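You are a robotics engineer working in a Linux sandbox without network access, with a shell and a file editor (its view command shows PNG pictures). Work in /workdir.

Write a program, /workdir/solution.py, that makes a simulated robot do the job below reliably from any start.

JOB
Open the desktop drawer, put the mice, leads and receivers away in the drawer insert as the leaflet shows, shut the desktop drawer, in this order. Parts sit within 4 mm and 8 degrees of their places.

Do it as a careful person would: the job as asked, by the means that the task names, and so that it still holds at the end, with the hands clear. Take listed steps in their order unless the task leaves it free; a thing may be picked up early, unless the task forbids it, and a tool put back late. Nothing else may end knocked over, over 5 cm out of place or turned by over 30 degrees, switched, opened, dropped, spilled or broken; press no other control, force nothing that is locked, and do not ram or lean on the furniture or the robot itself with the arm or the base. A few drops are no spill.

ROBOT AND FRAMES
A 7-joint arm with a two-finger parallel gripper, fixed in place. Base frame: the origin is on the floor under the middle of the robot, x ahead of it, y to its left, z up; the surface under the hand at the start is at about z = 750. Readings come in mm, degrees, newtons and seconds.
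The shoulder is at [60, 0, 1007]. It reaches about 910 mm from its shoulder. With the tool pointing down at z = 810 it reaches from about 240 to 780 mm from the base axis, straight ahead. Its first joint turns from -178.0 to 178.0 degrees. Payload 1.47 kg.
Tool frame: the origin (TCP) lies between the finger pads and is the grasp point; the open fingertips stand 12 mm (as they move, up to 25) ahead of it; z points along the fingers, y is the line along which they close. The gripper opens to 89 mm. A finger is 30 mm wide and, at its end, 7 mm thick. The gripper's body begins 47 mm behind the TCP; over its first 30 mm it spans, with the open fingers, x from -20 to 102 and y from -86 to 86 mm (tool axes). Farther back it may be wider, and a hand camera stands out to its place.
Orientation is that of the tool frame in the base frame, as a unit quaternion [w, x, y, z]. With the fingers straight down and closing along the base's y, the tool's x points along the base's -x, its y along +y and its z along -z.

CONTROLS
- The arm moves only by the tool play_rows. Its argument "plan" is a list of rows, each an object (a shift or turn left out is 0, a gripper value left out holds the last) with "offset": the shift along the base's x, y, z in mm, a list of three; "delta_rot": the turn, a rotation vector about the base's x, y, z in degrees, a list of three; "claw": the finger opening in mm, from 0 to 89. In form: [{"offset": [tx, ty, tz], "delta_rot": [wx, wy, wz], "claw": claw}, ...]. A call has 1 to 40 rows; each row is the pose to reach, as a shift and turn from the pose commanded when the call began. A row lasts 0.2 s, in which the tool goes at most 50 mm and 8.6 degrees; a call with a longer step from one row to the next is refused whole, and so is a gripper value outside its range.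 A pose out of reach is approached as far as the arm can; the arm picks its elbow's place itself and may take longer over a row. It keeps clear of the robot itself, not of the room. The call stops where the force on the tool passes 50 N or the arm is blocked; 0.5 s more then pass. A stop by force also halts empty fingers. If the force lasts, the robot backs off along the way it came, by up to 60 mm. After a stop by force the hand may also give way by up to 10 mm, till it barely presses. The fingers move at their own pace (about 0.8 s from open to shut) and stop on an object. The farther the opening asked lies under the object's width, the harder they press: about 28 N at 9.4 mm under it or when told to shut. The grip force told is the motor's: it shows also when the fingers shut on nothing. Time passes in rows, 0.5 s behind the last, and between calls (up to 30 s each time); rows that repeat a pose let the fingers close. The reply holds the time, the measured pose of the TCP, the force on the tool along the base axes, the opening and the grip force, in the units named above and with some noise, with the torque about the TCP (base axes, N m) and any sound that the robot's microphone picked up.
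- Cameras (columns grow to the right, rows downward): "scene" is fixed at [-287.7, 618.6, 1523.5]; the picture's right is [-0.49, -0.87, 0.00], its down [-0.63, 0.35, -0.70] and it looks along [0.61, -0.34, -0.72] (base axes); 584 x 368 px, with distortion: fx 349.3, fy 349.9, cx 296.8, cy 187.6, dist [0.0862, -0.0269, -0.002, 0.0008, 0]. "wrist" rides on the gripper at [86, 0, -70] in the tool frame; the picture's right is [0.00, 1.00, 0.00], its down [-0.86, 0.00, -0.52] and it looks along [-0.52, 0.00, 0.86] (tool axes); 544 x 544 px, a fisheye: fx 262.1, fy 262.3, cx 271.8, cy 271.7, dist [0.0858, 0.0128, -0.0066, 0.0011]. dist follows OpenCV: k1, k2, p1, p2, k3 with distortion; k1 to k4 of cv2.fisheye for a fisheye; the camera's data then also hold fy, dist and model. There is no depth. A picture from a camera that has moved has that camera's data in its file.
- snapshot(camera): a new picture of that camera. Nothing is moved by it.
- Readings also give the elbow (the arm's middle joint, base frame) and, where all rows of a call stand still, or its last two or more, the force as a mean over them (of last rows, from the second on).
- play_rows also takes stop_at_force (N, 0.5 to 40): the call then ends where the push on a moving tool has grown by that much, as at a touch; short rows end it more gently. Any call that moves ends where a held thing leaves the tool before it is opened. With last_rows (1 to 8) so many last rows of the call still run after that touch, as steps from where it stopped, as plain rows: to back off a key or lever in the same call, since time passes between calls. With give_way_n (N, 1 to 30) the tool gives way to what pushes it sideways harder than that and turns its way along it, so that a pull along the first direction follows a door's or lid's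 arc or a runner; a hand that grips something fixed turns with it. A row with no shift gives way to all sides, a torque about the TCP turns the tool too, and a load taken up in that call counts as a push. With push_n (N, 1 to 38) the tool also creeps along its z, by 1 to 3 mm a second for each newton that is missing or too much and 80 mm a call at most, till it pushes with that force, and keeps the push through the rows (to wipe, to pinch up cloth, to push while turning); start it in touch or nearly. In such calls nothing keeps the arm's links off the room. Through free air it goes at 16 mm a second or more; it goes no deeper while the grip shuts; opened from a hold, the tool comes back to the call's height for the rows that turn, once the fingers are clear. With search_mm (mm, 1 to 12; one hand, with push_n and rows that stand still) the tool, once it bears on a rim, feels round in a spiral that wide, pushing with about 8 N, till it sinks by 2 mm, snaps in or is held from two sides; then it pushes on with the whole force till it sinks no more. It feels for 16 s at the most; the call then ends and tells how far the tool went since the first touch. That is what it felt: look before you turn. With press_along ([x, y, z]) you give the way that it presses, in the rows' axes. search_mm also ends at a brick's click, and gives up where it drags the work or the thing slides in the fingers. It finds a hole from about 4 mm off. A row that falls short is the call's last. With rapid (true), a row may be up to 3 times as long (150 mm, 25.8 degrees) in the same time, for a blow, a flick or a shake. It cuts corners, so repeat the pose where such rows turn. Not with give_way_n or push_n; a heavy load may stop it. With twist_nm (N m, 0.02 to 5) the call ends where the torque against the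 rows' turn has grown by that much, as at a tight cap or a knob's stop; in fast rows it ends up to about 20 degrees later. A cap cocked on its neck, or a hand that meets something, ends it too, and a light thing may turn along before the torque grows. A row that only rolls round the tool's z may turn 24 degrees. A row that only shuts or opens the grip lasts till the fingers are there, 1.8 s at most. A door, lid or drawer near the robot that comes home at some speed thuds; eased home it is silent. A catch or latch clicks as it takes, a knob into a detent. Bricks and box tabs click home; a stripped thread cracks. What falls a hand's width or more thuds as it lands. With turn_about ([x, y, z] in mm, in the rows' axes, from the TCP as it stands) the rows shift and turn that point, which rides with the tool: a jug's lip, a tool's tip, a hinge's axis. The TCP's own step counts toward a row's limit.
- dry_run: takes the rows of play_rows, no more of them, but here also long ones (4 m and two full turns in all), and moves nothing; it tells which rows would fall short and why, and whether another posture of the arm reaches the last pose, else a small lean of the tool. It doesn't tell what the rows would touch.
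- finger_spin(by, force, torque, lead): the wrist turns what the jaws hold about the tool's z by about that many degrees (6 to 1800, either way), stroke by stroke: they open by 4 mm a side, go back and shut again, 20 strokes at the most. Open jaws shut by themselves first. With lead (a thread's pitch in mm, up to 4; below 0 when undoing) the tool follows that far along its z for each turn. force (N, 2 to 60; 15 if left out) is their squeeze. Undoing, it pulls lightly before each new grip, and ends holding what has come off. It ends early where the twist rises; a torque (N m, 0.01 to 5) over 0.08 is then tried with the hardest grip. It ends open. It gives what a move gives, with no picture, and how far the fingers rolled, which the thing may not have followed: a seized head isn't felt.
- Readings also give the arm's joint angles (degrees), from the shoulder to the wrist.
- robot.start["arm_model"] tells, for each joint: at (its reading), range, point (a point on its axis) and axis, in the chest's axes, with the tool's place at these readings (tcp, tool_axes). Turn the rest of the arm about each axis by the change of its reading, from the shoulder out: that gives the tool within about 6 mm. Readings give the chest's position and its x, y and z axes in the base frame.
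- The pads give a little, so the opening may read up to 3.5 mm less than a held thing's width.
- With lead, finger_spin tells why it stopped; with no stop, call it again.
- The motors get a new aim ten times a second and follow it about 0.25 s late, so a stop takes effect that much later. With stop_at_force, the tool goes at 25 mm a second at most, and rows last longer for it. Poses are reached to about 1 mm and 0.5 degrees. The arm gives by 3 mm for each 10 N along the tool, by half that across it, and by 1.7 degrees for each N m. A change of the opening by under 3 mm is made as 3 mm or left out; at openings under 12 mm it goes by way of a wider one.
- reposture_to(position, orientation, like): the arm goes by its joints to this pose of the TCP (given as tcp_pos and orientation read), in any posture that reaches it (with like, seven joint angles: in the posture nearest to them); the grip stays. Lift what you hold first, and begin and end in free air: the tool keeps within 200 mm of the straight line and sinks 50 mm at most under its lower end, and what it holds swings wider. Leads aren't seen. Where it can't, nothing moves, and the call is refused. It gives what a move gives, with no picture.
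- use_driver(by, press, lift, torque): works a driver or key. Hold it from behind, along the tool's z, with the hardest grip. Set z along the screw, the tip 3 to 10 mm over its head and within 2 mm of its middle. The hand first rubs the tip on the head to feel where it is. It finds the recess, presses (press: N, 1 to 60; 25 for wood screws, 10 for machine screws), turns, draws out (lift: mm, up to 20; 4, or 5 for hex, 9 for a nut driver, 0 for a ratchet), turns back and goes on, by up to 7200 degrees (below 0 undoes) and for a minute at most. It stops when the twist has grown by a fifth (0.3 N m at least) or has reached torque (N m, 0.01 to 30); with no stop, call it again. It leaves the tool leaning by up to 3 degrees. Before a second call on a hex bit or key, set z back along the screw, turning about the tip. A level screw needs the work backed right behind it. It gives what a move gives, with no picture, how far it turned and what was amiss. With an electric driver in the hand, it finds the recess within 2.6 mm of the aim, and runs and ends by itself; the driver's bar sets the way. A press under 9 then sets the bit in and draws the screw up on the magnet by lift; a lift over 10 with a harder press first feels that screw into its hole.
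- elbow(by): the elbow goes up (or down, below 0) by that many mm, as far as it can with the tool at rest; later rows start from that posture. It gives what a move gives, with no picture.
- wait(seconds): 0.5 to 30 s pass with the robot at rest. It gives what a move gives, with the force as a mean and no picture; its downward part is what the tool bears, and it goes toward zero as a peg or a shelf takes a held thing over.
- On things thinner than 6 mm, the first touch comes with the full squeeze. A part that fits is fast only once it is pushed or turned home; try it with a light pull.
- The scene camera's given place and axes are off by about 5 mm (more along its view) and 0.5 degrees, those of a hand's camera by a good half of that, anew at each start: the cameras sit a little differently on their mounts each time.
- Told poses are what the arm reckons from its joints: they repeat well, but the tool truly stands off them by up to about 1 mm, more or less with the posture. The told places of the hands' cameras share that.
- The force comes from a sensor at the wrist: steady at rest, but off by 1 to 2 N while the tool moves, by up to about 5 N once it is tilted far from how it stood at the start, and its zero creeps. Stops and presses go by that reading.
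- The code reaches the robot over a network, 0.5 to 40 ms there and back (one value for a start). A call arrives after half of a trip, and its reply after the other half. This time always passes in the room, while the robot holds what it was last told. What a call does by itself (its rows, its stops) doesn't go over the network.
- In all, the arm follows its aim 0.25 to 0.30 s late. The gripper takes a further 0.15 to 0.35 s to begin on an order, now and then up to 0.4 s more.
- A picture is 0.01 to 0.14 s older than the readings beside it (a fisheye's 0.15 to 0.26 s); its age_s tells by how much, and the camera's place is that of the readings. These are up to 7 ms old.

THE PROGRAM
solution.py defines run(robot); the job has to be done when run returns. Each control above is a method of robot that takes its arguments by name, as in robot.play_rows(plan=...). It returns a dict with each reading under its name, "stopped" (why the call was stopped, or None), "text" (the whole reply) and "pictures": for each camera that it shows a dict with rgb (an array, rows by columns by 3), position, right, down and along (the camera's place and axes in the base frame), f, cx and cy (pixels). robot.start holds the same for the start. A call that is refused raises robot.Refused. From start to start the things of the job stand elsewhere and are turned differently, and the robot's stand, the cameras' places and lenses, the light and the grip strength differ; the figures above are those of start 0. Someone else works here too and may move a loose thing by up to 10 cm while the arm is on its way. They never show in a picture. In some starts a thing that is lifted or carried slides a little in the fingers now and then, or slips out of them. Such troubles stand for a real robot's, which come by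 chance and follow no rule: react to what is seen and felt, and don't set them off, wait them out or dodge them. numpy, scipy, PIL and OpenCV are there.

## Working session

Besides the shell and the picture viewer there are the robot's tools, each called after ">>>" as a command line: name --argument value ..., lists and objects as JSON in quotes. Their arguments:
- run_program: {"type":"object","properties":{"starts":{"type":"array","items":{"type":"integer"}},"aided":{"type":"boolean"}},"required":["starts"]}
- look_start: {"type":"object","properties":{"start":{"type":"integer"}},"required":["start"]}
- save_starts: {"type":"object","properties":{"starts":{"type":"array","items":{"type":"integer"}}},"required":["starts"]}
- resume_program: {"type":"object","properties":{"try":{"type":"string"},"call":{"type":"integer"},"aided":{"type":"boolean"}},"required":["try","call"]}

Start 0 reads:
t: 0.0
tcp_pos: [448.6, 30.2, 1111.6]
orientation: [0.0, 0.0, 1.0, 0.0]
force: [0.0, 0.0, 0.0]
torque: [0.0, 0.0, 0.0]
gripper_width: 88.9
grasp_force: 0.1
joint angles: [82.6, -37.6, -53.5, 108.2, -29.5, 95.5, -147.5]
elbow: [82.0, -158.1, 1258.2]
chest position: [-0.1, 0.1, 1007.0]
chest axes: [[1.0, 0.0, 0.0], [0.0, 1.0, 0.0], [0.0, 0.0, 1.0]]
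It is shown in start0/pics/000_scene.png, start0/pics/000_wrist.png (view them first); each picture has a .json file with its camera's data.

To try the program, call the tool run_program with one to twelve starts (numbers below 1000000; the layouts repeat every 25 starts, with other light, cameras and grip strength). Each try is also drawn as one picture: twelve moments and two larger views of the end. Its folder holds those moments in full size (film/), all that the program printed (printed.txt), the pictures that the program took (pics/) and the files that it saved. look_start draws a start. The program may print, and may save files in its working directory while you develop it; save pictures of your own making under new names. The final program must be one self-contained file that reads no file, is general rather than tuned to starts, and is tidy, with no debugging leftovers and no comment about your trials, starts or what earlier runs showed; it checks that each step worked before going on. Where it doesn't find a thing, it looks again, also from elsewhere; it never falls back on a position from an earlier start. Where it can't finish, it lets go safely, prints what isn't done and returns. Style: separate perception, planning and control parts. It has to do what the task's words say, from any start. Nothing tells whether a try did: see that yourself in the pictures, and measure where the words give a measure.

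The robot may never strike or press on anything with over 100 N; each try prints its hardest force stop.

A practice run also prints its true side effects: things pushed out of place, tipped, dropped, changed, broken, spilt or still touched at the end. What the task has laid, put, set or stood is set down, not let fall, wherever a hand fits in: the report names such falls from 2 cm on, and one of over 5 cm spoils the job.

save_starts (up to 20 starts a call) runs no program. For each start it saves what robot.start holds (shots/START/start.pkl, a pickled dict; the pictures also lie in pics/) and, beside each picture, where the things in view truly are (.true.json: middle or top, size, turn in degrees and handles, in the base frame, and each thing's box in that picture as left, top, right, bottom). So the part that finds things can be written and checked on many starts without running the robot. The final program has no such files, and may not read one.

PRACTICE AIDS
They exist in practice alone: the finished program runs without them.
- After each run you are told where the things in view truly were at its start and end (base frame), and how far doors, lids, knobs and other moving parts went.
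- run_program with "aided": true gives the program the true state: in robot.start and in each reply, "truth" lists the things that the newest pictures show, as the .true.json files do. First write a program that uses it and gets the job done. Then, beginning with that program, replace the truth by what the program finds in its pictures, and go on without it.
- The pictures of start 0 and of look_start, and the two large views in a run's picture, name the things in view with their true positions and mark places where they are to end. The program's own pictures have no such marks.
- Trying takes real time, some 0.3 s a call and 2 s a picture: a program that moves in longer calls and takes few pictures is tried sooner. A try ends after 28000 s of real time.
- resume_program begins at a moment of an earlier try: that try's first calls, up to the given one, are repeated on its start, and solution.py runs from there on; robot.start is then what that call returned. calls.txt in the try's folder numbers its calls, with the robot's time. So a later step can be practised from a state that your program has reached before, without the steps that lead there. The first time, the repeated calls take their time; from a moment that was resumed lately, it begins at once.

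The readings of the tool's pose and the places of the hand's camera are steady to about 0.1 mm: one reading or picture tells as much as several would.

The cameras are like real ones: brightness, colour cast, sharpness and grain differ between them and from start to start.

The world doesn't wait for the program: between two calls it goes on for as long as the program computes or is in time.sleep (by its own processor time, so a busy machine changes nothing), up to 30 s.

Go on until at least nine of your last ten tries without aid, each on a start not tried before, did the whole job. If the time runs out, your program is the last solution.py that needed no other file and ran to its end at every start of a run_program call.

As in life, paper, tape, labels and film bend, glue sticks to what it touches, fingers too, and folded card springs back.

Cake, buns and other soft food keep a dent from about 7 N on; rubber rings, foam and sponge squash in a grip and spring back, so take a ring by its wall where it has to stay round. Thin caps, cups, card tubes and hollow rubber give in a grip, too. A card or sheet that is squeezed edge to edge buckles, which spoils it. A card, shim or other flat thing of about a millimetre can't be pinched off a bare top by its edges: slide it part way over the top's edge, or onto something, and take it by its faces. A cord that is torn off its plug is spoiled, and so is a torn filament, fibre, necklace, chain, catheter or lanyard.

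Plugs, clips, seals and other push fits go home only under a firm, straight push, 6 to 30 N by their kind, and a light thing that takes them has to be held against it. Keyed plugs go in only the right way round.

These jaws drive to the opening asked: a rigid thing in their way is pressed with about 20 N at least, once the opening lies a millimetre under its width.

```bash
cd /workdir; ls -laR . | head -50; cat start0/pics/*.json; nproc; free -g; python3 -c "import cv2, scipy, numpy; print(cv2.__version__, scipy.__version__, numpy.__version__)"; pip list 2>/dev/null
```

```text
.:
total 16
drwxr-xr-x  4 agent agent 4096 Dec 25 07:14 .
drwxr-xr-x 22 root  root  4096 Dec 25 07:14 ..
drwxr-xr-x  2 agent agent 4096 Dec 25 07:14 pics
drwxr-xr-x  3 agent agent 4096 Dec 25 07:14 start0

./pics:
total 8
drwxr-xr-x 2 agent agent 4096 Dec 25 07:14 .
drwxr-xr-x 4 agent agent 4096 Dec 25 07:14 ..

./start0:
total 12
drwxr-xr-x 3 agent agent 4096 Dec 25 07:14 .
drwxr-xr-x 4 agent agent 4096 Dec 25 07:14 ..
drwxr-xr-x 2 agent agent 4096 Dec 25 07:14 pics

./start0/pics:
total 668
drwxr-xr-x 2 agent agent   4096 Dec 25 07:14 .
drwxr-xr-x 3 agent agent   4096 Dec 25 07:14 ..
-rw-r--r-- 1 agent agent    273 Jan  1  1970 000_scene.json
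-rw-r--r-- 1 agent agent 291240 Jan  1  1970 000_scene.png
-rw-r--r-- 1 agent agent    267 Jan  1  1970 000_wrist.json
-rw-r--r-- 1 agent agent 370748 Jan  1  1970 000_wrist.png
{"position": [-287.7, 618.6, 1523.5], "right": [-0.4865, -0.8737, 0.0], "down": [-0.6273, 0.3493, -0.696], "along": [0.6081, -0.3386, -0.718], "f": 349.3, "cx": 296.8, "cy": 187.6, "fy": 349.9, "dist": [0.0862, -0.0269, -0.002, 0.0008, 0], "model": "radial", "age_s": 0.07}{"position": [361.5, 30.1, 1181.4], "right": [-0.0005, 1.0, -0.0002], "down": [0.856, 0.0004, 0.5169], "along": [0.5169, 0.0001, -0.856], "f": 262.1, "cx": 271.8, "cy": 271.7, "fy": 262.3, "dist": [0.0858, 0.0128, -0.0066, 0.0011], "model": "fisheye", "age_s": 0.175}2
               total        used        free      shared  buff/cache   available
Mem:               3           0           3           0           0           3
Swap:              0           0           0
4.12.0 1.16.1 2.3.5
```

View /workdir/start0/pics/000_scene.png

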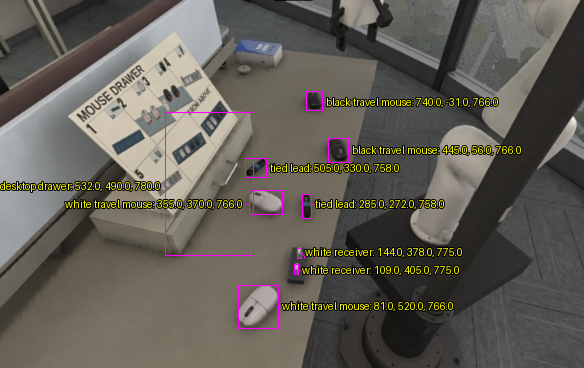

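View /workdir/start0/pics/000_wrist.png

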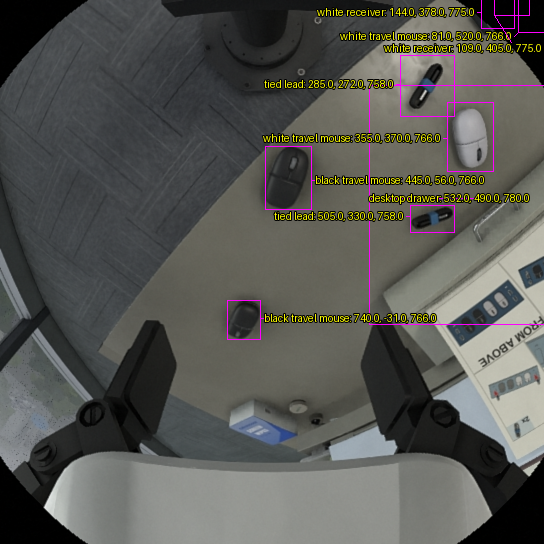

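>>> save_starts --starts '[0,1,2,3,4,5,6,7,8,9,10,11,12]'

```text
shots/0: start.pkl, pics/000_scene.true.json, pics/000_wrist.true.json
shots/1: start.pkl, pics/000_scene.true.json, pics/000_wrist.true.json
shots/2: start.pkl, pics/000_scene.true.json, pics/000_wrist.true.json
shots/3: start.pkl, pics/000_scene.true.json, pics/000_wrist.true.json
shots/4: start.pkl, pics/000_scene.true.json, pics/000_wrist.true.json
shots/5: start.pkl, pics/000_scene.true.json, pics/000_wrist.true.json
shots/6: start.pkl, pics/000_scene.true.json, pics/000_wrist.true.json
shots/7: start.pkl, pics/000_scene.true.json, pics/000_wrist.true.json
shots/8: start.pkl, pics/000_scene.true.json, pics/000_wrist.true.json
shots/9: start.pkl, pics/000_scene.true.json, pics/000_wrist.true.json
shots/10: start.pkl, pics/000_scene.true.json, pics/000_wrist.true.json
shots/11: start.pkl, pics/000_scene.true.json, pics/000_wrist.true.json
shots/12: start.pkl, pics/000_scene.true.json, pics/000_wrist.true.json
```

>>> look_start --start 1

```text
t: 0.0
tcp_pos: [405.2, 348.2, 1059.1]
orientation: [0.001, 0.0, 1.0, 0.001]
force: [0.0, 0.0, 0.0]
torque: [0.0, 0.0, 0.0]
gripper_width: 88.8
grasp_force: 0.1
joint angles: [43.8, 2.0, 1.5, 99.4, -0.1, 78.4, -134.7]
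elbow: [104.0, 44.0, 1298.0]
chest position: [-0.1, 0.1, 1007.1]
chest axes: [[1.0, 0.0, 0.0], [0.0, 1.0, 0.0], [0.0, 0.0, 1.0]]
pictures: runs/002_start1/pics/000_scene.png, runs/002_start1/pics/000_wrist.png
```

>>> save_starts --starts '[13,14,15,16,17,18,19,20,21,22,23,24]'

```text
shots/13: start.pkl, pics/000_scene.true.json, pics/000_wrist.true.json
shots/14: start.pkl, pics/000_scene.true.json, pics/000_wrist.true.json
shots/15: start.pkl, pics/000_scene.true.json, pics/000_wrist.true.json
shots/16: start.pkl, pics/000_scene.true.json, pics/000_wrist.true.json
shots/17: start.pkl, pics/000_scene.true.json, pics/000_wrist.true.json
shots/18: start.pkl, pics/000_scene.true.json, pics/000_wrist.true.json
shots/19: start.pkl, pics/000_scene.true.json, pics/000_wrist.true.json
shots/20: start.pkl, pics/000_scene.true.json, pics/000_wrist.true.json
shots/21: start.pkl, pics/000_scene.true.json, pics/000_wrist.true.json
shots/22: start.pkl, pics/000_scene.true.json, pics/000_wrist.true.json
shots/23: start.pkl, pics/000_scene.true.json, pics/000_wrist.true.json
shots/24: start.pkl, pics/000_scene.true.json, pics/000_wrist.true.json
```

```bash
cd /workdir; ls -R shots/0; cat shots/0/pics/000_scene.true.json; echo; cat shots/0/pics/000_wrist.true.json; python3 -c "
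import pickle
d=pickle.load(open('shots/0/start.pkl','rb'))
for k,v in d.items():
    if k=='pictures':
        for c,p in v.items():
            print(c,{a:(b if a!='rgb' else b.shape) for a,b in p.items()})
    else: print(k,v)
"
```

```text
shots/0:
pics
start.pkl

shots/0/pics:
000_scene.json
000_scene.png
000_scene.true.json
000_wrist.json
000_wrist.png
000_wrist.true.json
{"time_s": 0.0, "things": [{"name": "desktop drawer", "centre": [532.0, 490.0, 780.0], "handles": [[467.0, 425.0, 805.0]], "moves": "slides", "axis": [-0.71, -0.71, 0.0], "now": 0.0, "shut_open": [0.0, 165.0], "box": [165, 112, 253, 255]}, {"name": "white travel mouse", "centre": [81.0, 520.0, 766.0], "size": [56.0, 100.0, 32.0], "yaw": 22.0, "tilt": 0, "foot_top_z": [750.0, 782.0], "box": [238, 285, 278, 328]}, {"name": "white travel mouse", "centre": [355.0, 370.0, 766.0], "size": [56.0, 100.0, 32.0], "yaw": -63.0, "tilt": 0, "foot_top_z": [750.0, 782.0], "box": [249, 190, 282, 214]}, {"name": "black travel mouse", "centre": [445.0, 56.0, 766.0], "size": [56.0, 100.0, 32.0], "yaw": 71.0, "tilt": 0, "foot_top_z": [750.0, 782.0], "box": [328, 138, 348, 162]}, {"name": "black travel mouse", "centre": [740.0, -31.0, 766.0], "size": [56.0, 100.0, 32.0], "yaw": -115.0, "tilt": 0, "foot_top_z": [750.0, 782.0], "box": [306, 91, 322, 110]}, {"name": "tied lead", "centre": [285.0, 272.0, 758.0], "size": [26.0, 82.0, 17.0], "yaw": 62.0, "tilt": 0, "foot_top_z": [750.0, 767.0], "box": [302, 194, 311, 218]}, {"name": "white receiver", "centre": [109.0, 405.0, 775.0], "size": [16.0, 8.0, 33.0], "yaw": -37.0, "tilt": 0, "foot_top_z": [759.0, 792.0], "box": [294, 264, 298, 274]}, {"name": "tied lead", "centre": [505.0, 330.0, 758.0], "size": [26.0, 82.0, 17.0], "yaw": -158.0, "tilt": 0, "foot_top_z": [750.0, 767.0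], "box": [245, 158, 266, 177]}, {"name": "white receiver", "centre": [144.0, 378.0, 775.0], "size": [16.0, 8.0, 33.0], "yaw": -37.0, "tilt": 0, "foot_top_z": [759.0, 792.0], "box": [297, 248, 301, 258]}]}
{"time_s": 0.0, "things": [{"name": "desktop drawer", "centre": [532.0, 490.0, 780.0], "handles": [[467.0, 425.0, 805.0]], "moves": "slides", "axis": [-0.71, -0.71, 0.0], "now": 0.0, "shut_open": [0.0, 165.0], "box": [369, 85, 604, 324]}, {"name": "white travel mouse", "centre": [81.0, 520.0, 766.0], "size": [56.0, 100.0, 32.0], "yaw": 22.0, "tilt": 0, "foot_top_z": [750.0, 782.0], "box": [518, -5, 552, 32]}, {"name": "white travel mouse", "centre": [355.0, 370.0, 766.0], "size": [56.0, 100.0, 32.0], "yaw": -63.0, "tilt": 0, "foot_top_z": [750.0, 782.0], "box": [447, 102, 493, 171]}, {"name": "black travel mouse", "centre": [445.0, 56.0, 766.0], "size": [56.0, 100.0, 32.0], "yaw": 71.0, "tilt": 0, "foot_top_z": [750.0, 782.0], "box": [265, 146, 311, 209]}, {"name": "black travel mouse", "centre": [740.0, -31.0, 766.0], "size": [56.0, 100.0, 32.0], "yaw": -115.0, "tilt": 0, "foot_top_z": [750.0, 782.0], "box": [227, 300, 260, 339]}, {"name": "tied lead", "centre": [285.0, 272.0, 758.0], "size": [26.0, 82.0, 17.0], "yaw": 62.0, "tilt": 0, "foot_top_z": [750.0, 767.0], "box": [400, 55, 454, 116]}, {"name": "white receiver", "centre": [109.0, 405.0, 775.0], "size": [16.0, 8.0, 33.0], "yaw": -37.0, "tilt": 0, "foot_top_z": [759.0, 792.0], "box": [494, -16, 529, 15]}, {"name": "tied lead", "centre": [505.0, 330.0, 758.0], "size": [26.0, 82.0, 17.0], "yaw": -158.0, "tilt": 0, "foot_top_z": [750.0, 767.0], "box": [410, 205, 454, 232]}, {"name": "white receiver", "centre": [144.0, 378.0, 775.0], "size": [16.0, 8.0, 33.0], "yaw": -37.0, "tilt": 0, "foot_top_z": [759.0, 792.0], "box":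 [481, -2, 514, 28]}]}stopped None
text t: 0.0
tcp_pos: [448.6, 30.2, 1111.6]
orientation: [0.0, 0.0, 1.0, 0.0]
force: [0.0, 0.0, 0.0]
torque: [0.0, 0.0, 0.0]
gripper_width: 88.9
grasp_force: 0.1
joint angles: [82.6, -37.6, -53.5, 108.2, -29.5, 95.5, -147.5]
elbow: [82.0, -158.1, 1258.2]
chest position: [-0.1, 0.1, 1007.0]
chest axes: [[1.0, 0.0, 0.0], [0.0, 1.0, 0.0], [0.0, 0.0, 1.0]]
t 0.0
tcp_pos [448.6, 30.2, 1111.6]
orientation [0.0, 0.0, 1.0, 0.0]
force [0.0, 0.0, 0.0]
torque [0.0, 0.0, 0.0]
gripper_width 88.9
grasp_force 0.1
joint angles [82.6, -37.6, -53.5, 108.2, -29.5, 95.5, -147.5]
elbow [82.0, -158.1, 1258.2]
chest position [-0.1, 0.1, 1007.0]
chest axes [[1.0, 0.0, 0.0], [0.0, 1.0, 0.0], [0.0, 0.0, 1.0]]
scene {'position': array([-287.7,  618.6, 1523.5]), 'right': array([-0.4865, -0.8737,  0.    ]), 'down': array([-0.6273,  0.3493, -0.696 ]), 'along': array([ 0.6081, -0.3386, -0.718 ]), 'f': 349.3, 'cx': 296.8, 'cy': 187.6, 'fy': 349.9, 'dist': array([ 0.0862, -0.0269, -0.002 ,  0.0008,  0.    ]), 'model': 'radial', 'age_s': 0.07, 'rgb': (368, 584, 3)}
wrist {'position': array([ 361.5,   30.1, 1181.4]), 'right': array([-5.e-04,  1.e+00, -2.e-04]), 'down': array([8.560e-01, 4.000e-04, 5.169e-01]), 'along': array([ 5.169e-01,  1.000e-04, -8.560e-01]), 'f': 262.1, 'cx': 271.8, 'cy': 271.7, 'fy': 262.3, 'dist': array([ 0.0858,  0.0128, -0.0066,  0.0011]), 'model': 'fisheye', 'age_s': 0.175, 'rgb': (544, 544, 3)}
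arm_model {'at': [82.59, -37.55, -53.51, 108.23, -29.49, 95.53, -147.5], 'range': [[-175.0, 175.0], [-116.0, 118.0], [-175.0, 175.0], [-3.0, 181.0], [-175.0, 175.0], [-95.0, 178.0], [-175.0, 175.0]], 'point': [[60.0, 0.0, 0.0], [60.0, 0.0, 0.0], [37.0, -177.1, 232.3], [82.0, -158.0, 251.3], [384.6, -10.5, 351.4], [384.6, -10.5, 351.4], [448.7, 30.3, 254.4]], 'axis': [[0.0, 0.0, 1.0], [-0.9917, 0.1289, 0.0], [-0.0786, -0.6044, 0.7928], [-0.5076, 0.7087, 0.49], [0.8395, 0.5348, 0.0963], [-0.5373, 0.8434, 0.0], [-0.0002, -0.0001, -1.0]], 'slides': [False, False, False, False, False, False, False], 'tcp': [448.6, 30.3, 104.6], 'tool_axes': [[-1.0, 0.0001, 0.0002], [0.0001, 1.0, -0.0001], [-0.0002, -0.0001, -1.0]]}
```

View /workdir/runs/002_start1/pics/000_scene.png

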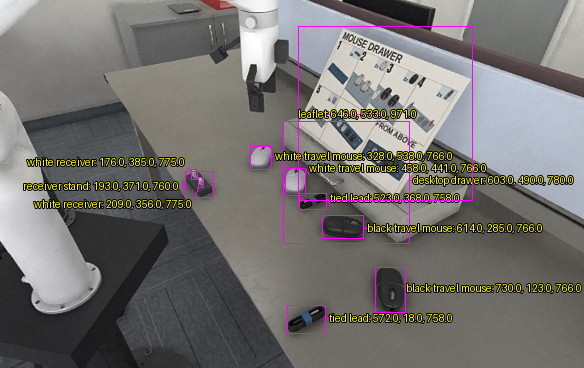

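View /workdir/runs/002_start1/pics/000_wrist.png

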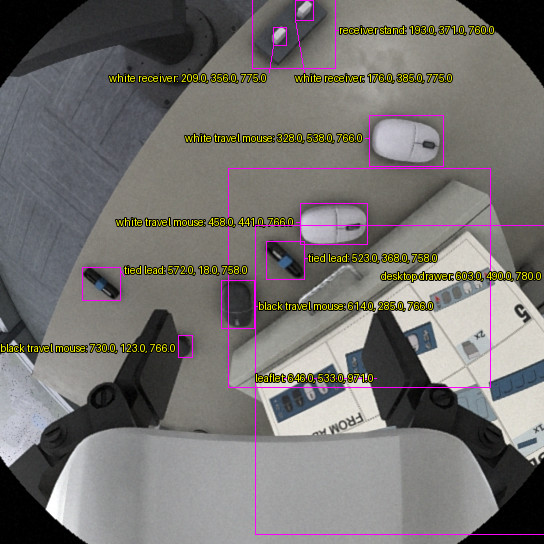

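```bash
cd /workdir; mkdir -p dev v; cat > dev/summ.py <<'E'
import json,pickle,numpy as np
for s in range(25):
    d=pickle.load(open(f'shots/{s}/start.pkl','rb'))
    T={}
    for c in ['scene','wrist']:
        for t in json.load(open(f'shots/{s}/pics/000_{c}.true.json'))['things']:
            T[(t['name'],tuple(t['centre']))]=t
    dr=[t for t in T.values() if t['name']=='desktop drawer']
    print('== ',s,d['tcp_pos'],d['orientation'],d['pictures']['scene']['position'],d['pictures']['scene']['f'],d['pictures']['scene']['rgb'].shape,d['pictures']['wrist']['f'],d['pictures']['wrist']['rgb'].shape)
    if dr:
        dr=dr[0]; print('   ',{k:v for k,v in dr.items() if k not in('box','name')})
        a=np.array(dr['axis'][:2]);a/=np.linalg.norm(a);c=np.array(dr['centre'][:2]);u=np.array([-a[1],a[0]])
    for t in sorted(T.values(),key=lambda t:t['name']):
        if t['name']=='desktop drawer':continue
        p=np.array(t['centre'][:2])-c
        print('     %-20s'%t['name'],t['centre'],t.get('size'),t.get('yaw'),t.get('tilt'),'| u %.0f a %.0f r %.0f'%(p@u,p@a,np.hypot(*t['centre'][:2])), {k:v for k,v in t.items() if k not in('box','name','centre','size','yaw','tilt','foot_top_z')})
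E
python3 dev/summ.py > v/summ.txt; head -130 v/summ.txt
```

```text
==  0 [448.6, 30.2, 1111.6] [0.0, 0.0, 1.0, 0.0] [-287.7  618.6 1523.5] 349.3 (368, 584, 3) 262.1 (544, 544, 3)
    {'centre': [532.0, 490.0, 780.0], 'handles': [[467.0, 425.0, 805.0]], 'moves': 'slides', 'axis': [-0.71, -0.71, 0.0], 'now': 0.0, 'shut_open': [0.0, 165.0]}
     black travel mouse   [445.0, 56.0, 766.0] [56.0, 100.0, 32.0] 71.0 0 | u 245 a 368 r 449 {}
     black travel mouse   [740.0, -31.0, 766.0] [56.0, 100.0, 32.0] -115.0 0 | u 515 a 221 r 741 {}
     tied lead            [285.0, 272.0, 758.0] [26.0, 82.0, 17.0] 62.0 0 | u -21 a 329 r 394 {}
     tied lead            [505.0, 330.0, 758.0] [26.0, 82.0, 17.0] -158.0 0 | u 94 a 132 r 603 {}
     white receiver       [109.0, 405.0, 775.0] [16.0, 8.0, 33.0] -37.0 0 | u -239 a 359 r 419 {}
     white receiver       [144.0, 378.0, 775.0] [16.0, 8.0, 33.0] -37.0 0 | u -195 a 354 r 404 {}
     white travel mouse   [81.0, 520.0, 766.0] [56.0, 100.0, 32.0] 22.0 0 | u -340 a 298 r 526 {}
     white travel mouse   [355.0, 370.0, 766.0] [56.0, 100.0, 32.0] -63.0 0 | u -40 a 210 r 513 {}
==  1 [405.2, 348.2, 1059.1] [0.001, 0.0, 1.0, 0.001] [ 636.1 -398.7 1420.6] 374.4 (368, 584, 3) 262.1 (544, 544, 3)
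    {'centre': [603.0, 490.0, 780.0], 'handles': [[538.0, 425.0, 805.0]], 'moves': 'slides', 'axis': [-0.71, -0.71, 0.0], 'now': 0.0, 'shut_open': [0.0, 165.0]}
     black travel mouse   [730.0, 123.0, 766.0] [56.0, 100.0, 32.0] -175.0 0 | u 349 a 170 r 740 {}
     black travel mouse   [614.0, 285.0, 766.0] [56.0, 100.0, 32.0] -89.0 0 | u 153 a 137 r 677 {}
     leaflet              [646.0, 533.0, 971.0] [420.0, 193.0, 265.0] -45.0 0 | u -0 a -61 r 837 {}
     receiver stand       [193.0, 371.0, 760.0] [90.0, 40.0, 20.0] -42.0 0 | u -206 a 374 r 418 {}
     tied lead            [523.0, 368.0, 758.0] [26.0, 82.0, 17.0] -46.0 0 | u 30 a 143 r 639 {}
     tied lead            [572.0, 18.0, 758.0] [26.0, 82.0, 17.0] 132.0 0 | u 312 a 356 r 572 {}
     white receiver       [176.0, 385.0, 775.0] [16.0, 8.0, 33.0] -42.0 0 | u -228 a 376 r 423 {}
     white receiver       [209.0, 356.0, 775.0] [16.0, 8.0, 33.0] -42.0 0 | u -184 a 373 r 413 {}
     white travel mouse   [328.0, 538.0, 766.0] [56.0, 100.0, 32.0] -1.0 0 | u -228 a 161 r 630 {}
     white travel mouse   [458.0, 441.0, 766.0] [56.0, 100.0, 32.0] 6.0 0 | u -68 a 137 r 636 {}
==  2 [424.1, -143.6, 1095.5] [0.0, -0.001, 1.0, -0.001] [  -59.4 -1020.2  1656.7] 487.5 (368, 584, 3) 262.1 (544, 544, 3)
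    {'centre': [673.0, -80.0, 780.0], 'handles': [[581.0, -80.0, 805.0]], 'moves': 'slides', 'axis': [-1.0, 0.0, 0.0], 'now': 0.0, 'shut_open': [0.0, 165.0]}
     black travel mouse   [332.0, -234.0, 766.0] [56.0, 100.0, 32.0] -164.0 0 | u 154 a 341 r 406 {}
     black travel mouse   [382.0, -473.0, 766.0] [56.0, 100.0, 32.0] -146.0 0 | u 393 a 291 r 608 {}
     leaflet              [733.0, -90.0, 971.0] [420.0, 193.0, 265.0] -91.0 0 | u 10 a -60 r 739 {}
     receiver stand       [461.0, 23.0, 760.0] [90.0, 40.0, 20.0] -84.0 0 | u -103 a 212 r 462 {}
     tied lead            [516.0, -290.0, 758.0] [26.0, 82.0, 17.0] 94.0 0 | u 210 a 157 r 592 {}
     tied lead            [530.0, -205.0, 758.0] [26.0, 82.0, 17.0] 110.0 0 | u 125 a 143 r 568 {}
     white receiver       [459.0, 45.0, 775.0] [16.0, 8.0, 33.0] -84.0 0 | u -125 a 214 r 461 {}
     white receiver       [464.0, 2.0, 775.0] [16.0, 8.0, 33.0] -84.0 0 | u -82 a 209 r 464 {}
     white travel mouse   [434.0, 154.0, 766.0] [56.0, 100.0, 32.0] 49.0 0 | u -234 a 239 r 461 {}
     white travel mouse   [324.0, 24.0, 766.0] [56.0, 100.0, 32.0] -171.0 0 | u -104 a 349 r 325 {}
==  3 [433.1, -162.6, 1072.7] [0.0, 0.0, 1.0, 0.0] [ 128.2 -825.7 1428.2] 400.4 (368, 584, 3) 262.1 (544, 544, 3)
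    {'centre': [673.0, -30.0, 780.0], 'handles': [[581.0, -30.0, 805.0]], 'moves': 'slides', 'axis': [-1.0, 0.0, 0.0], 'now': 0.0, 'shut_open': [0.0, 165.0]}
     black travel mouse   [580.0, -458.0, 766.0] [56.0, 100.0, 32.0] -8.0 0 | u 428 a 93 r 739 {}
     black travel mouse   [424.0, -444.0, 766.0] [56.0, 100.0, 32.0] 154.0 0 | u 414 a 249 r 614 {}
     leaflet              [734.0, -30.0, 971.0] [420.0, 193.0, 265.0] -90.0 0 | u 0 a -61 r 735 {}
     tied lead            [489.0, -195.0, 758.0] [26.0, 82.0, 17.0] -146.0 0 | u 165 a 184 r 526 {}
     tied lead            [531.0, 15.0, 758.0] [26.0, 82.0, 17.0] 179.0 0 | u -45 a 142 r 531 {}
     white receiver       [348.0, 211.0, 775.0] [16.0, 8.0, 33.0] -97.0 0 | u -241 a 325 r 407 {}
     white receiver       [343.0, 168.0, 775.0] [16.0, 8.0, 33.0] -97.0 0 | u -198 a 330 r 382 {}
     white travel mouse   [533.0, 383.0, 766.0] [56.0, 100.0, 32.0] -89.0 0 | u -413 a 140 r 656 {}
     white travel mouse   [424.0, -41.0, 766.0] [56.0, 100.0, 32.0] -24.0 0 | u 11 a 249 r 426 {}
==  4 [420.2, 329.9, 1045.7] [-0.001, -0.001, 1.0, 0.0] [ 747.8 -254.7 1460. ] 395.0 (368, 584, 3) 262.1 (544, 544, 3)
    {'centre': [638.0, 454.0, 780.0], 'handles': [[573.0, 390.0, 805.0]], 'moves': 'slides', 'axis': [-0.71, -0.71, 0.0], 'now': 0.0, 'shut_open': [0.0, 165.0]}
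     black travel mouse   [668.0, 228.0, 766.0] [56.0, 100.0, 32.0] 6.0 0 | u 181 a 139 r 706 {}
     black travel mouse   [615.0, 84.0, 766.0] [56.0, 100.0, 32.0] 65.0 0 | u 245 a 278 r 621 {}
     leaflet              [684.0, 500.0, 971.0] [420.0, 193.0, 265.0] -45.0 0 | u -0 a -65 r 847 {}
     receiver stand       [237.0, 399.0, 760.0] [90.0, 40.0, 20.0] -57.0 0 | u -245 a 322 r 464 {}
     tied lead            [484.0, 240.0, 758.0] [26.0, 82.0, 17.0] -80.0 0 | u 42 a 260 r 540 {}
     tied lead            [417.0, 146.0, 758.0] [26.0, 82.0, 17.0] 63.0 0 | u 62 a 374 r 442 {}
     white receiver       [225.0, 418.0, 775.0] [16.0, 8.0, 33.0] -57.0 0 | u -267 a 317 r 475 {}
     white receiver       [249.0, 381.0, 775.0] [16.0, 8.0, 33.0] -57.0 0 | u -223 a 327 r 455 {}
     white travel mouse   [434.0, 354.0, 766.0] [56.0, 100.0, 32.0] -32.0 0 | u -74 a 215 r 560 {}
     white travel mouse   [298.0, 521.0, 766.0] [56.0, 100.0, 32.0] -161.0 0 | u -288 a 193 r 600 {}
==  5 [434.4, -17.5, 1047.5] [0.0, -0.001, 1.0, 0.001] [ -11.1 -584.9 1610.6] 379.7 (368, 584, 3) 262.1 (544, 544, 3)
    {'centre': [673.0, -30.0, 780.0], 'handles': [[581.0, -30.0, 805.0]], 'moves': 'slides', 'axis': [-1.0, 0.0, 0.0], 'now': 0.0, 'shut_open': [0.0, 165.0]}
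     black travel mouse   [471.0, -337.0, 766.0] [56.0, 100.0, 32.0] 34.0 0 | u 307 a 202 r 579 {}
     black travel mouse   [471.0, -171.0, 766.0] [56.0, 100.0, 32.0] -70.0 0 | u 141 a 202 r 501 {}
     leaflet              [734.0, -30.0, 971.0] [420.0, 193.0, 265.0] -90.0 0 | u 0 a -61 r 735 {}
     receiver stand       [300.0, 173.0, 760.0] [90.0, 40.0, 20.0] -96.0 0 | u -203 a 373 r 346 {}
     tied lead            [336.0, -19.0, 758.0] [26.0, 82.0, 17.0] 159.0 0 | u -11 a 337 r 337 {}
     tied lead            [347.0, -439.0, 758.0] [26.0, 82.0, 17.0] 164.0 0 | u 409 a 326 r 560 {}
     white receiver       [302.0, 195.0, 775.0] [16.0, 8.0, 33.0] -96.0 0 | u -225 a 371 r 359 {}
     white receiver       [297.0, 151.0, 775.0] [16.0, 8.0, 33.0] -96.0 0 | u -181 a 376 r 333 {}
     white travel mouse   [489.0, 123.0, 766.0] [56.0, 100.0, 32.0] 10.0 0 | u -153 a 184 r 504 {}
     white travel mouse   [589.0, 426.0, 766.0] [56.0, 100.0, 32.0] 124.0 0 | u -456 a 84 r 727 {}
==  6 [403.3, 100.1, 1040.5] [0.0, 0.0, 1.0, 0.0] [  70.8  736.5 1461.5] 346.0 (368, 584, 3) 262.1 (544, 544, 3)
    {'centre': [673.0, -80.0, 780.0], 'handles': [[581.0, -80.0, 805.0]], 'moves': 'slides', 'axis': [-1.0, 0.0, 0.0], 'now': 0.0, 'shut_open': [0.0, 165.0]}
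     black travel mouse   [329.0, -320.0, 766.0] [56.0, 100.0, 32.0] -144.0 0 | u 240 a 344 r 459 {}
     black travel mouse   [474.0, -182.0, 766.0] [56.0, 100.0, 32.0] 8.0 0 | u 102 a 199 r 508 {}
     leaflet              [734.0, -69.0, 971.0] [420.0, 193.0, 265.0] -89.0 0 | u -11 a -61 r 737 {}
     receiver stand       [359.0, 223.0, 760.0] [90.0, 40.0, 20.0] -79.0 0 | u -303 a 314 r 423 {}
     tied lead            [558.0, 18.0, 758.0] [26.0, 82.0, 17.0] -164.0 0 | u -98 a 115 r 558 {}
     tied lead            [389.0, -132.0, 758.0] [26.0, 82.0, 17.0] 29.0 0 | u 52 a 284 r 411 {}
     white receiver       [355.0, 245.0, 775.0] [16.0, 8.0, 33.0] -79.0 0 | u -325 a 318 r 431 {}
     white receiver       [364.0, 202.0, 775.0] [16.0, 8.0, 33.0] -79.0 0 | u -282 a 309 r 416 {}
     white travel mouse   [358.0, 392.0, 766.0] [56.0, 100.0, 32.0] -37.0 0 | u -472 a 315 r 531 {}
     white travel mouse   [369.0, 77.0, 766.0] [56.0, 100.0, 32.0] 176.0 0 | u -157 a 304 r 377 {}
==  7 [430.8, -133.9, 1049.6] [0.001, 0.0, 1.0, -0.001] [-284.2  509.1 1500.1] 436.4 (368, 584, 3) 262.1 (544, 544, 3)
    {'centre': [603.0, 419.0, 780.0], 'handles': [[538.0, 354.0, 805.0]], 'moves': 'slides', 'axis': [-0.71, -0.71, 0.0], 'now': 0.0, 'shut_open': [0.0, 165.0]}
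     black travel mouse   [703.0, -76.0, 766.0] [56.0, 100.0, 32.0] -28.0 0 | u 421 a 279 r 707 {}
     black travel mouse   [549.0, 154.0, 766.0] [56.0, 100.0, 32.0] 63.0 0 | u 149 a 226 r 570 {}
     tied lead            [506.0, 32.0, 758.0] [26.0, 82.0, 17.0] -82.0 0 | u 205 a 342 r 507 {}
     tied lead            [525.0, 342.0, 758.0] [26.0, 82.0, 17.0] -138.0 0 | u -1 a 110 r 627 {}
     white receiver       [239.0, 259.0, 775.0] [16.0, 8.0, 33.0] -38.0 0 | u -144 a 371 r 352 {}
     white receiver       [274.0, 232.0, 775.0] [16.0, 8.0, 33.0] -38.0 0 | u -100 a 365 r 359 {}
     white travel mouse   [341.0, 393.0, 766.0] [56.0, 100.0, 32.0] 83.0 0 | u -167 a 204 r 520 {}
     white travel mouse   [277.0, 635.0, 766.0] [56.0, 100.0, 32.0] -65.0 0 | u -383 a 78 r 693 {}
==  8 [390.6, -31.3, 1102.4] [0.0, 0.0, 1.0, 0.0] [ -66.7 -745.8 1464.8] 440.0 (368, 584, 3) 262.1 (544, 544, 3)
    {'centre': [673.0, -130.0, 780.0], 'handles': [[581.0, -130.0, 805.0]], 'moves': 'slides', 'axis': [-1.0, 0.0, 0.0], 'now': 0.0, 'shut_open': [0.0, 165.0]}
     black travel mouse   [376.0, -217.0, 766.0] [56.0, 100.0, 32.0] -53.0 0 | u 87 a 297 r 434 {}
     black travel mouse   [606.0, -497.0, 766.0] [56.0, 100.0, 32.0] 91.0 0 | u 367 a 67 r 784 {}
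     leaflet              [737.0, -100.0, 971.0] [420.0, 193.0, 265.0] -89.0 0 | u -30 a -64 r 744 {}
     receiver stand       [374.0, 75.0, 760.0] [90.0, 40.0, 20.0] -108.0 0 | u -205 a 299 r 381 {}
     tied lead            [400.0, -77.0, 758.0] [26.0, 82.0, 17.0] -87.0 0 | u -53 a 273 r 407 {}
     tied lead            [415.0, -490.0, 758.0] [26.0, 82.0, 17.0] -3.0 0 | u 360 a 258 r 642 {}
     white receiver       [381.0, 96.0, 775.0] [16.0, 8.0, 33.0] -108.0 0 | u -226 a 292 r 393 {}
     white receiver       [368.0, 54.0, 775.0] [16.0, 8.0, 33.0] -108.0 0 | u -184 a 305 r 372 {}
     white travel mouse   [530.0, -33.0, 766.0] [56.0, 100.0, 32.0] 143.0 0 | u -97 a 143 r 531 {}
     white travel mouse   [403.0, 217.0, 766.0] [56.0, 100.0, 32.0] -114.0 0 | u -347 a 270 r 458 {}
==  9 [253.2, 298.8, 1029.1] [0.0, 0.0, 1.0, 0.0] [-611.9  144.2 1485.1] 394.6 (368, 584, 3) 262.1 (544, 544, 3)
    {'centre': [80.0, 672.0, 780.0], 'handles': [[80.0, 581.0, 805.0]], 'moves': 'slides', 'axis': [0.0, -1.0, 0.0], 'now': 0.0, 'shut_open': [0.0, 165.0]}
     black travel mouse   [268.0, 379.0, 766.0] [56.0, 100.0, 32.0] -135.0 0 | u 188 a 293 r 464 {}
     black travel mouse   [462.0, 535.0, 766.0] [56.0, 100.0, 32.0] 157.0 0 | u 382 a 137 r 707 {}
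     tied lead            [170.0, 536.0, 758.0] [26.0, 82.0, 17.0] -25.0 0 | u 90 a 136 r 562 {}
     tied lead            [160.0, 384.0, 758.0] [26.0, 82.0, 17.0] 34.0 0 | u 80 a 288 r 416 {}
     white receiver       [-148.0, 327.0, 775.0] [16.0, 8.0, 33.0] 17.0 0 | u -228 a 345 r 359 {}
     white receiver       [-106.0, 340.0, 775.0] [16.0, 8.0, 33.0] 17.0 0 | u -186 a 332 r 356 {}
     white travel mouse   [5.0, 453.0, 766.0] [56.0, 100.0, 32.0] -175.0 0 | u -75 a 219 r 453 {}
     white travel mouse   [-267.0, 490.0, 766.0] [56.0, 100.0, 32.0] 117.0 0 | u -347 a 182 r 558 {}
==  10 [473.5, -94.4, 1101.8] [0.0, -0.001, 1.0, 0.0] [   23.9 -1107.5  1774.8] 487.5 (368, 584, 3) 262.1 (544, 544, 3)
    {'centre': [673.0, -130.0, 780.0], 'handles': [[581.0, -130.0, 805.0]], 'moves': 'slides', 'axis': [-1.0, 0.0, 0.0], 'now': 0.0, 'shut_open': [0.0, 165.0]}
     black travel mouse   [448.0, -217.0, 766.0] [56.0, 100.0, 32.0] -76.0 0 | u 87 a 225 r 498 {}
     black travel mouse   [337.0, -580.0, 766.0] [56.0, 100.0, 32.0] -156.0 0 | u 450 a 336 r 671 {}
     leaflet              [734.0, -123.0, 971.0] [420.0, 193.0, 265.0] -91.0 0 | u -7 a -61 r 744 {}
     receiver stand       [449.0, 187.0, 760.0] [90.0, 40.0, 20.0] -76.0 0 | u -317 a 224 r 486 {}
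     tied lead            [356.0, -308.0, 758.0] [26.0, 82.0, 17.0] -175.0 0 | u 178 a 317 r 471 {}
     tied lead            [434.0, -466.0, 758.0] [26.0, 82.0, 17.0] 150.0 0 | u 336 a 239 r 637 {}
     white receiver       [444.0, 208.0, 775.0] [16.0, 8.0, 33.0] -76.0 0 | u -338 a 229 r 490 {}
     white receiver       [455.0, 165.0, 775.0] [16.0, 8.0, 33.0] -76.0 0 | u -295 a 218 r 484 {}
     white travel mouse   [430.0, -97.0, 766.0] [56.0, 100.0, 32.0] -107.0 0 | u -33 a 243 r 441 {}
     white travel mouse   [433.0, 369.0, 766.0] [56.0, 100.0, 32.0] 19.0 0 | u -499 a 240 r 569 {}
==  11 [108.7, 393.6, 1027.4] [0.0, 0.0, 1.0, 0.0] [ 656.5 -610.9 1729. ] 487.5 (368, 584, 3) 262.1 (544, 544, 3)
    {'centre': [497.0, 525.0, 780.0], 'handles': [[432.0, 460.0, 805.0]], 'moves': 'slides', 'axis': [-0.71, -0.71, 0.0], 'now': 0.0, 'shut_open': [0.0, 165.0]}
     black travel mouse   [531.0, 216.0, 766.0] [56.0, 100.0, 32.0] 135.0 0 | u 243 a 194 r 573 {}
     black travel mouse   [521.0, 47.0, 766.0] [56.0, 100.0, 32.0] -43.0 0 | u 355 a 321 r 523 {}
     receiver stand       [87.0, 457.0, 760.0] [90.0, 40.0, 20.0] -41.0 0 | u -242 a 338 r 465 {}
```

```bash
cd /workdir; python3 -c "
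import cv2,numpy as np
for k,rng in enumerate([range(0,9),range(9,18),range(18,25)]):
    ims=[cv2.imread(f'shots/{s}/pics/000_scene.png') for s in rng]
    ims=[cv2.putText(cv2.resize(i,(584,368)),str(s),(5,25),0,0.9,(0,255,255),2) for i,s in zip(ims,rng)]
    while len(ims)<9: ims.append(ims[0]*0)
    cv2.imwrite(f'v/sc{k}.png',np.vstack([np.hstack(ims[i*3:i*3+3]) for i in range(3)]))
"
```

```text
(no output)
```

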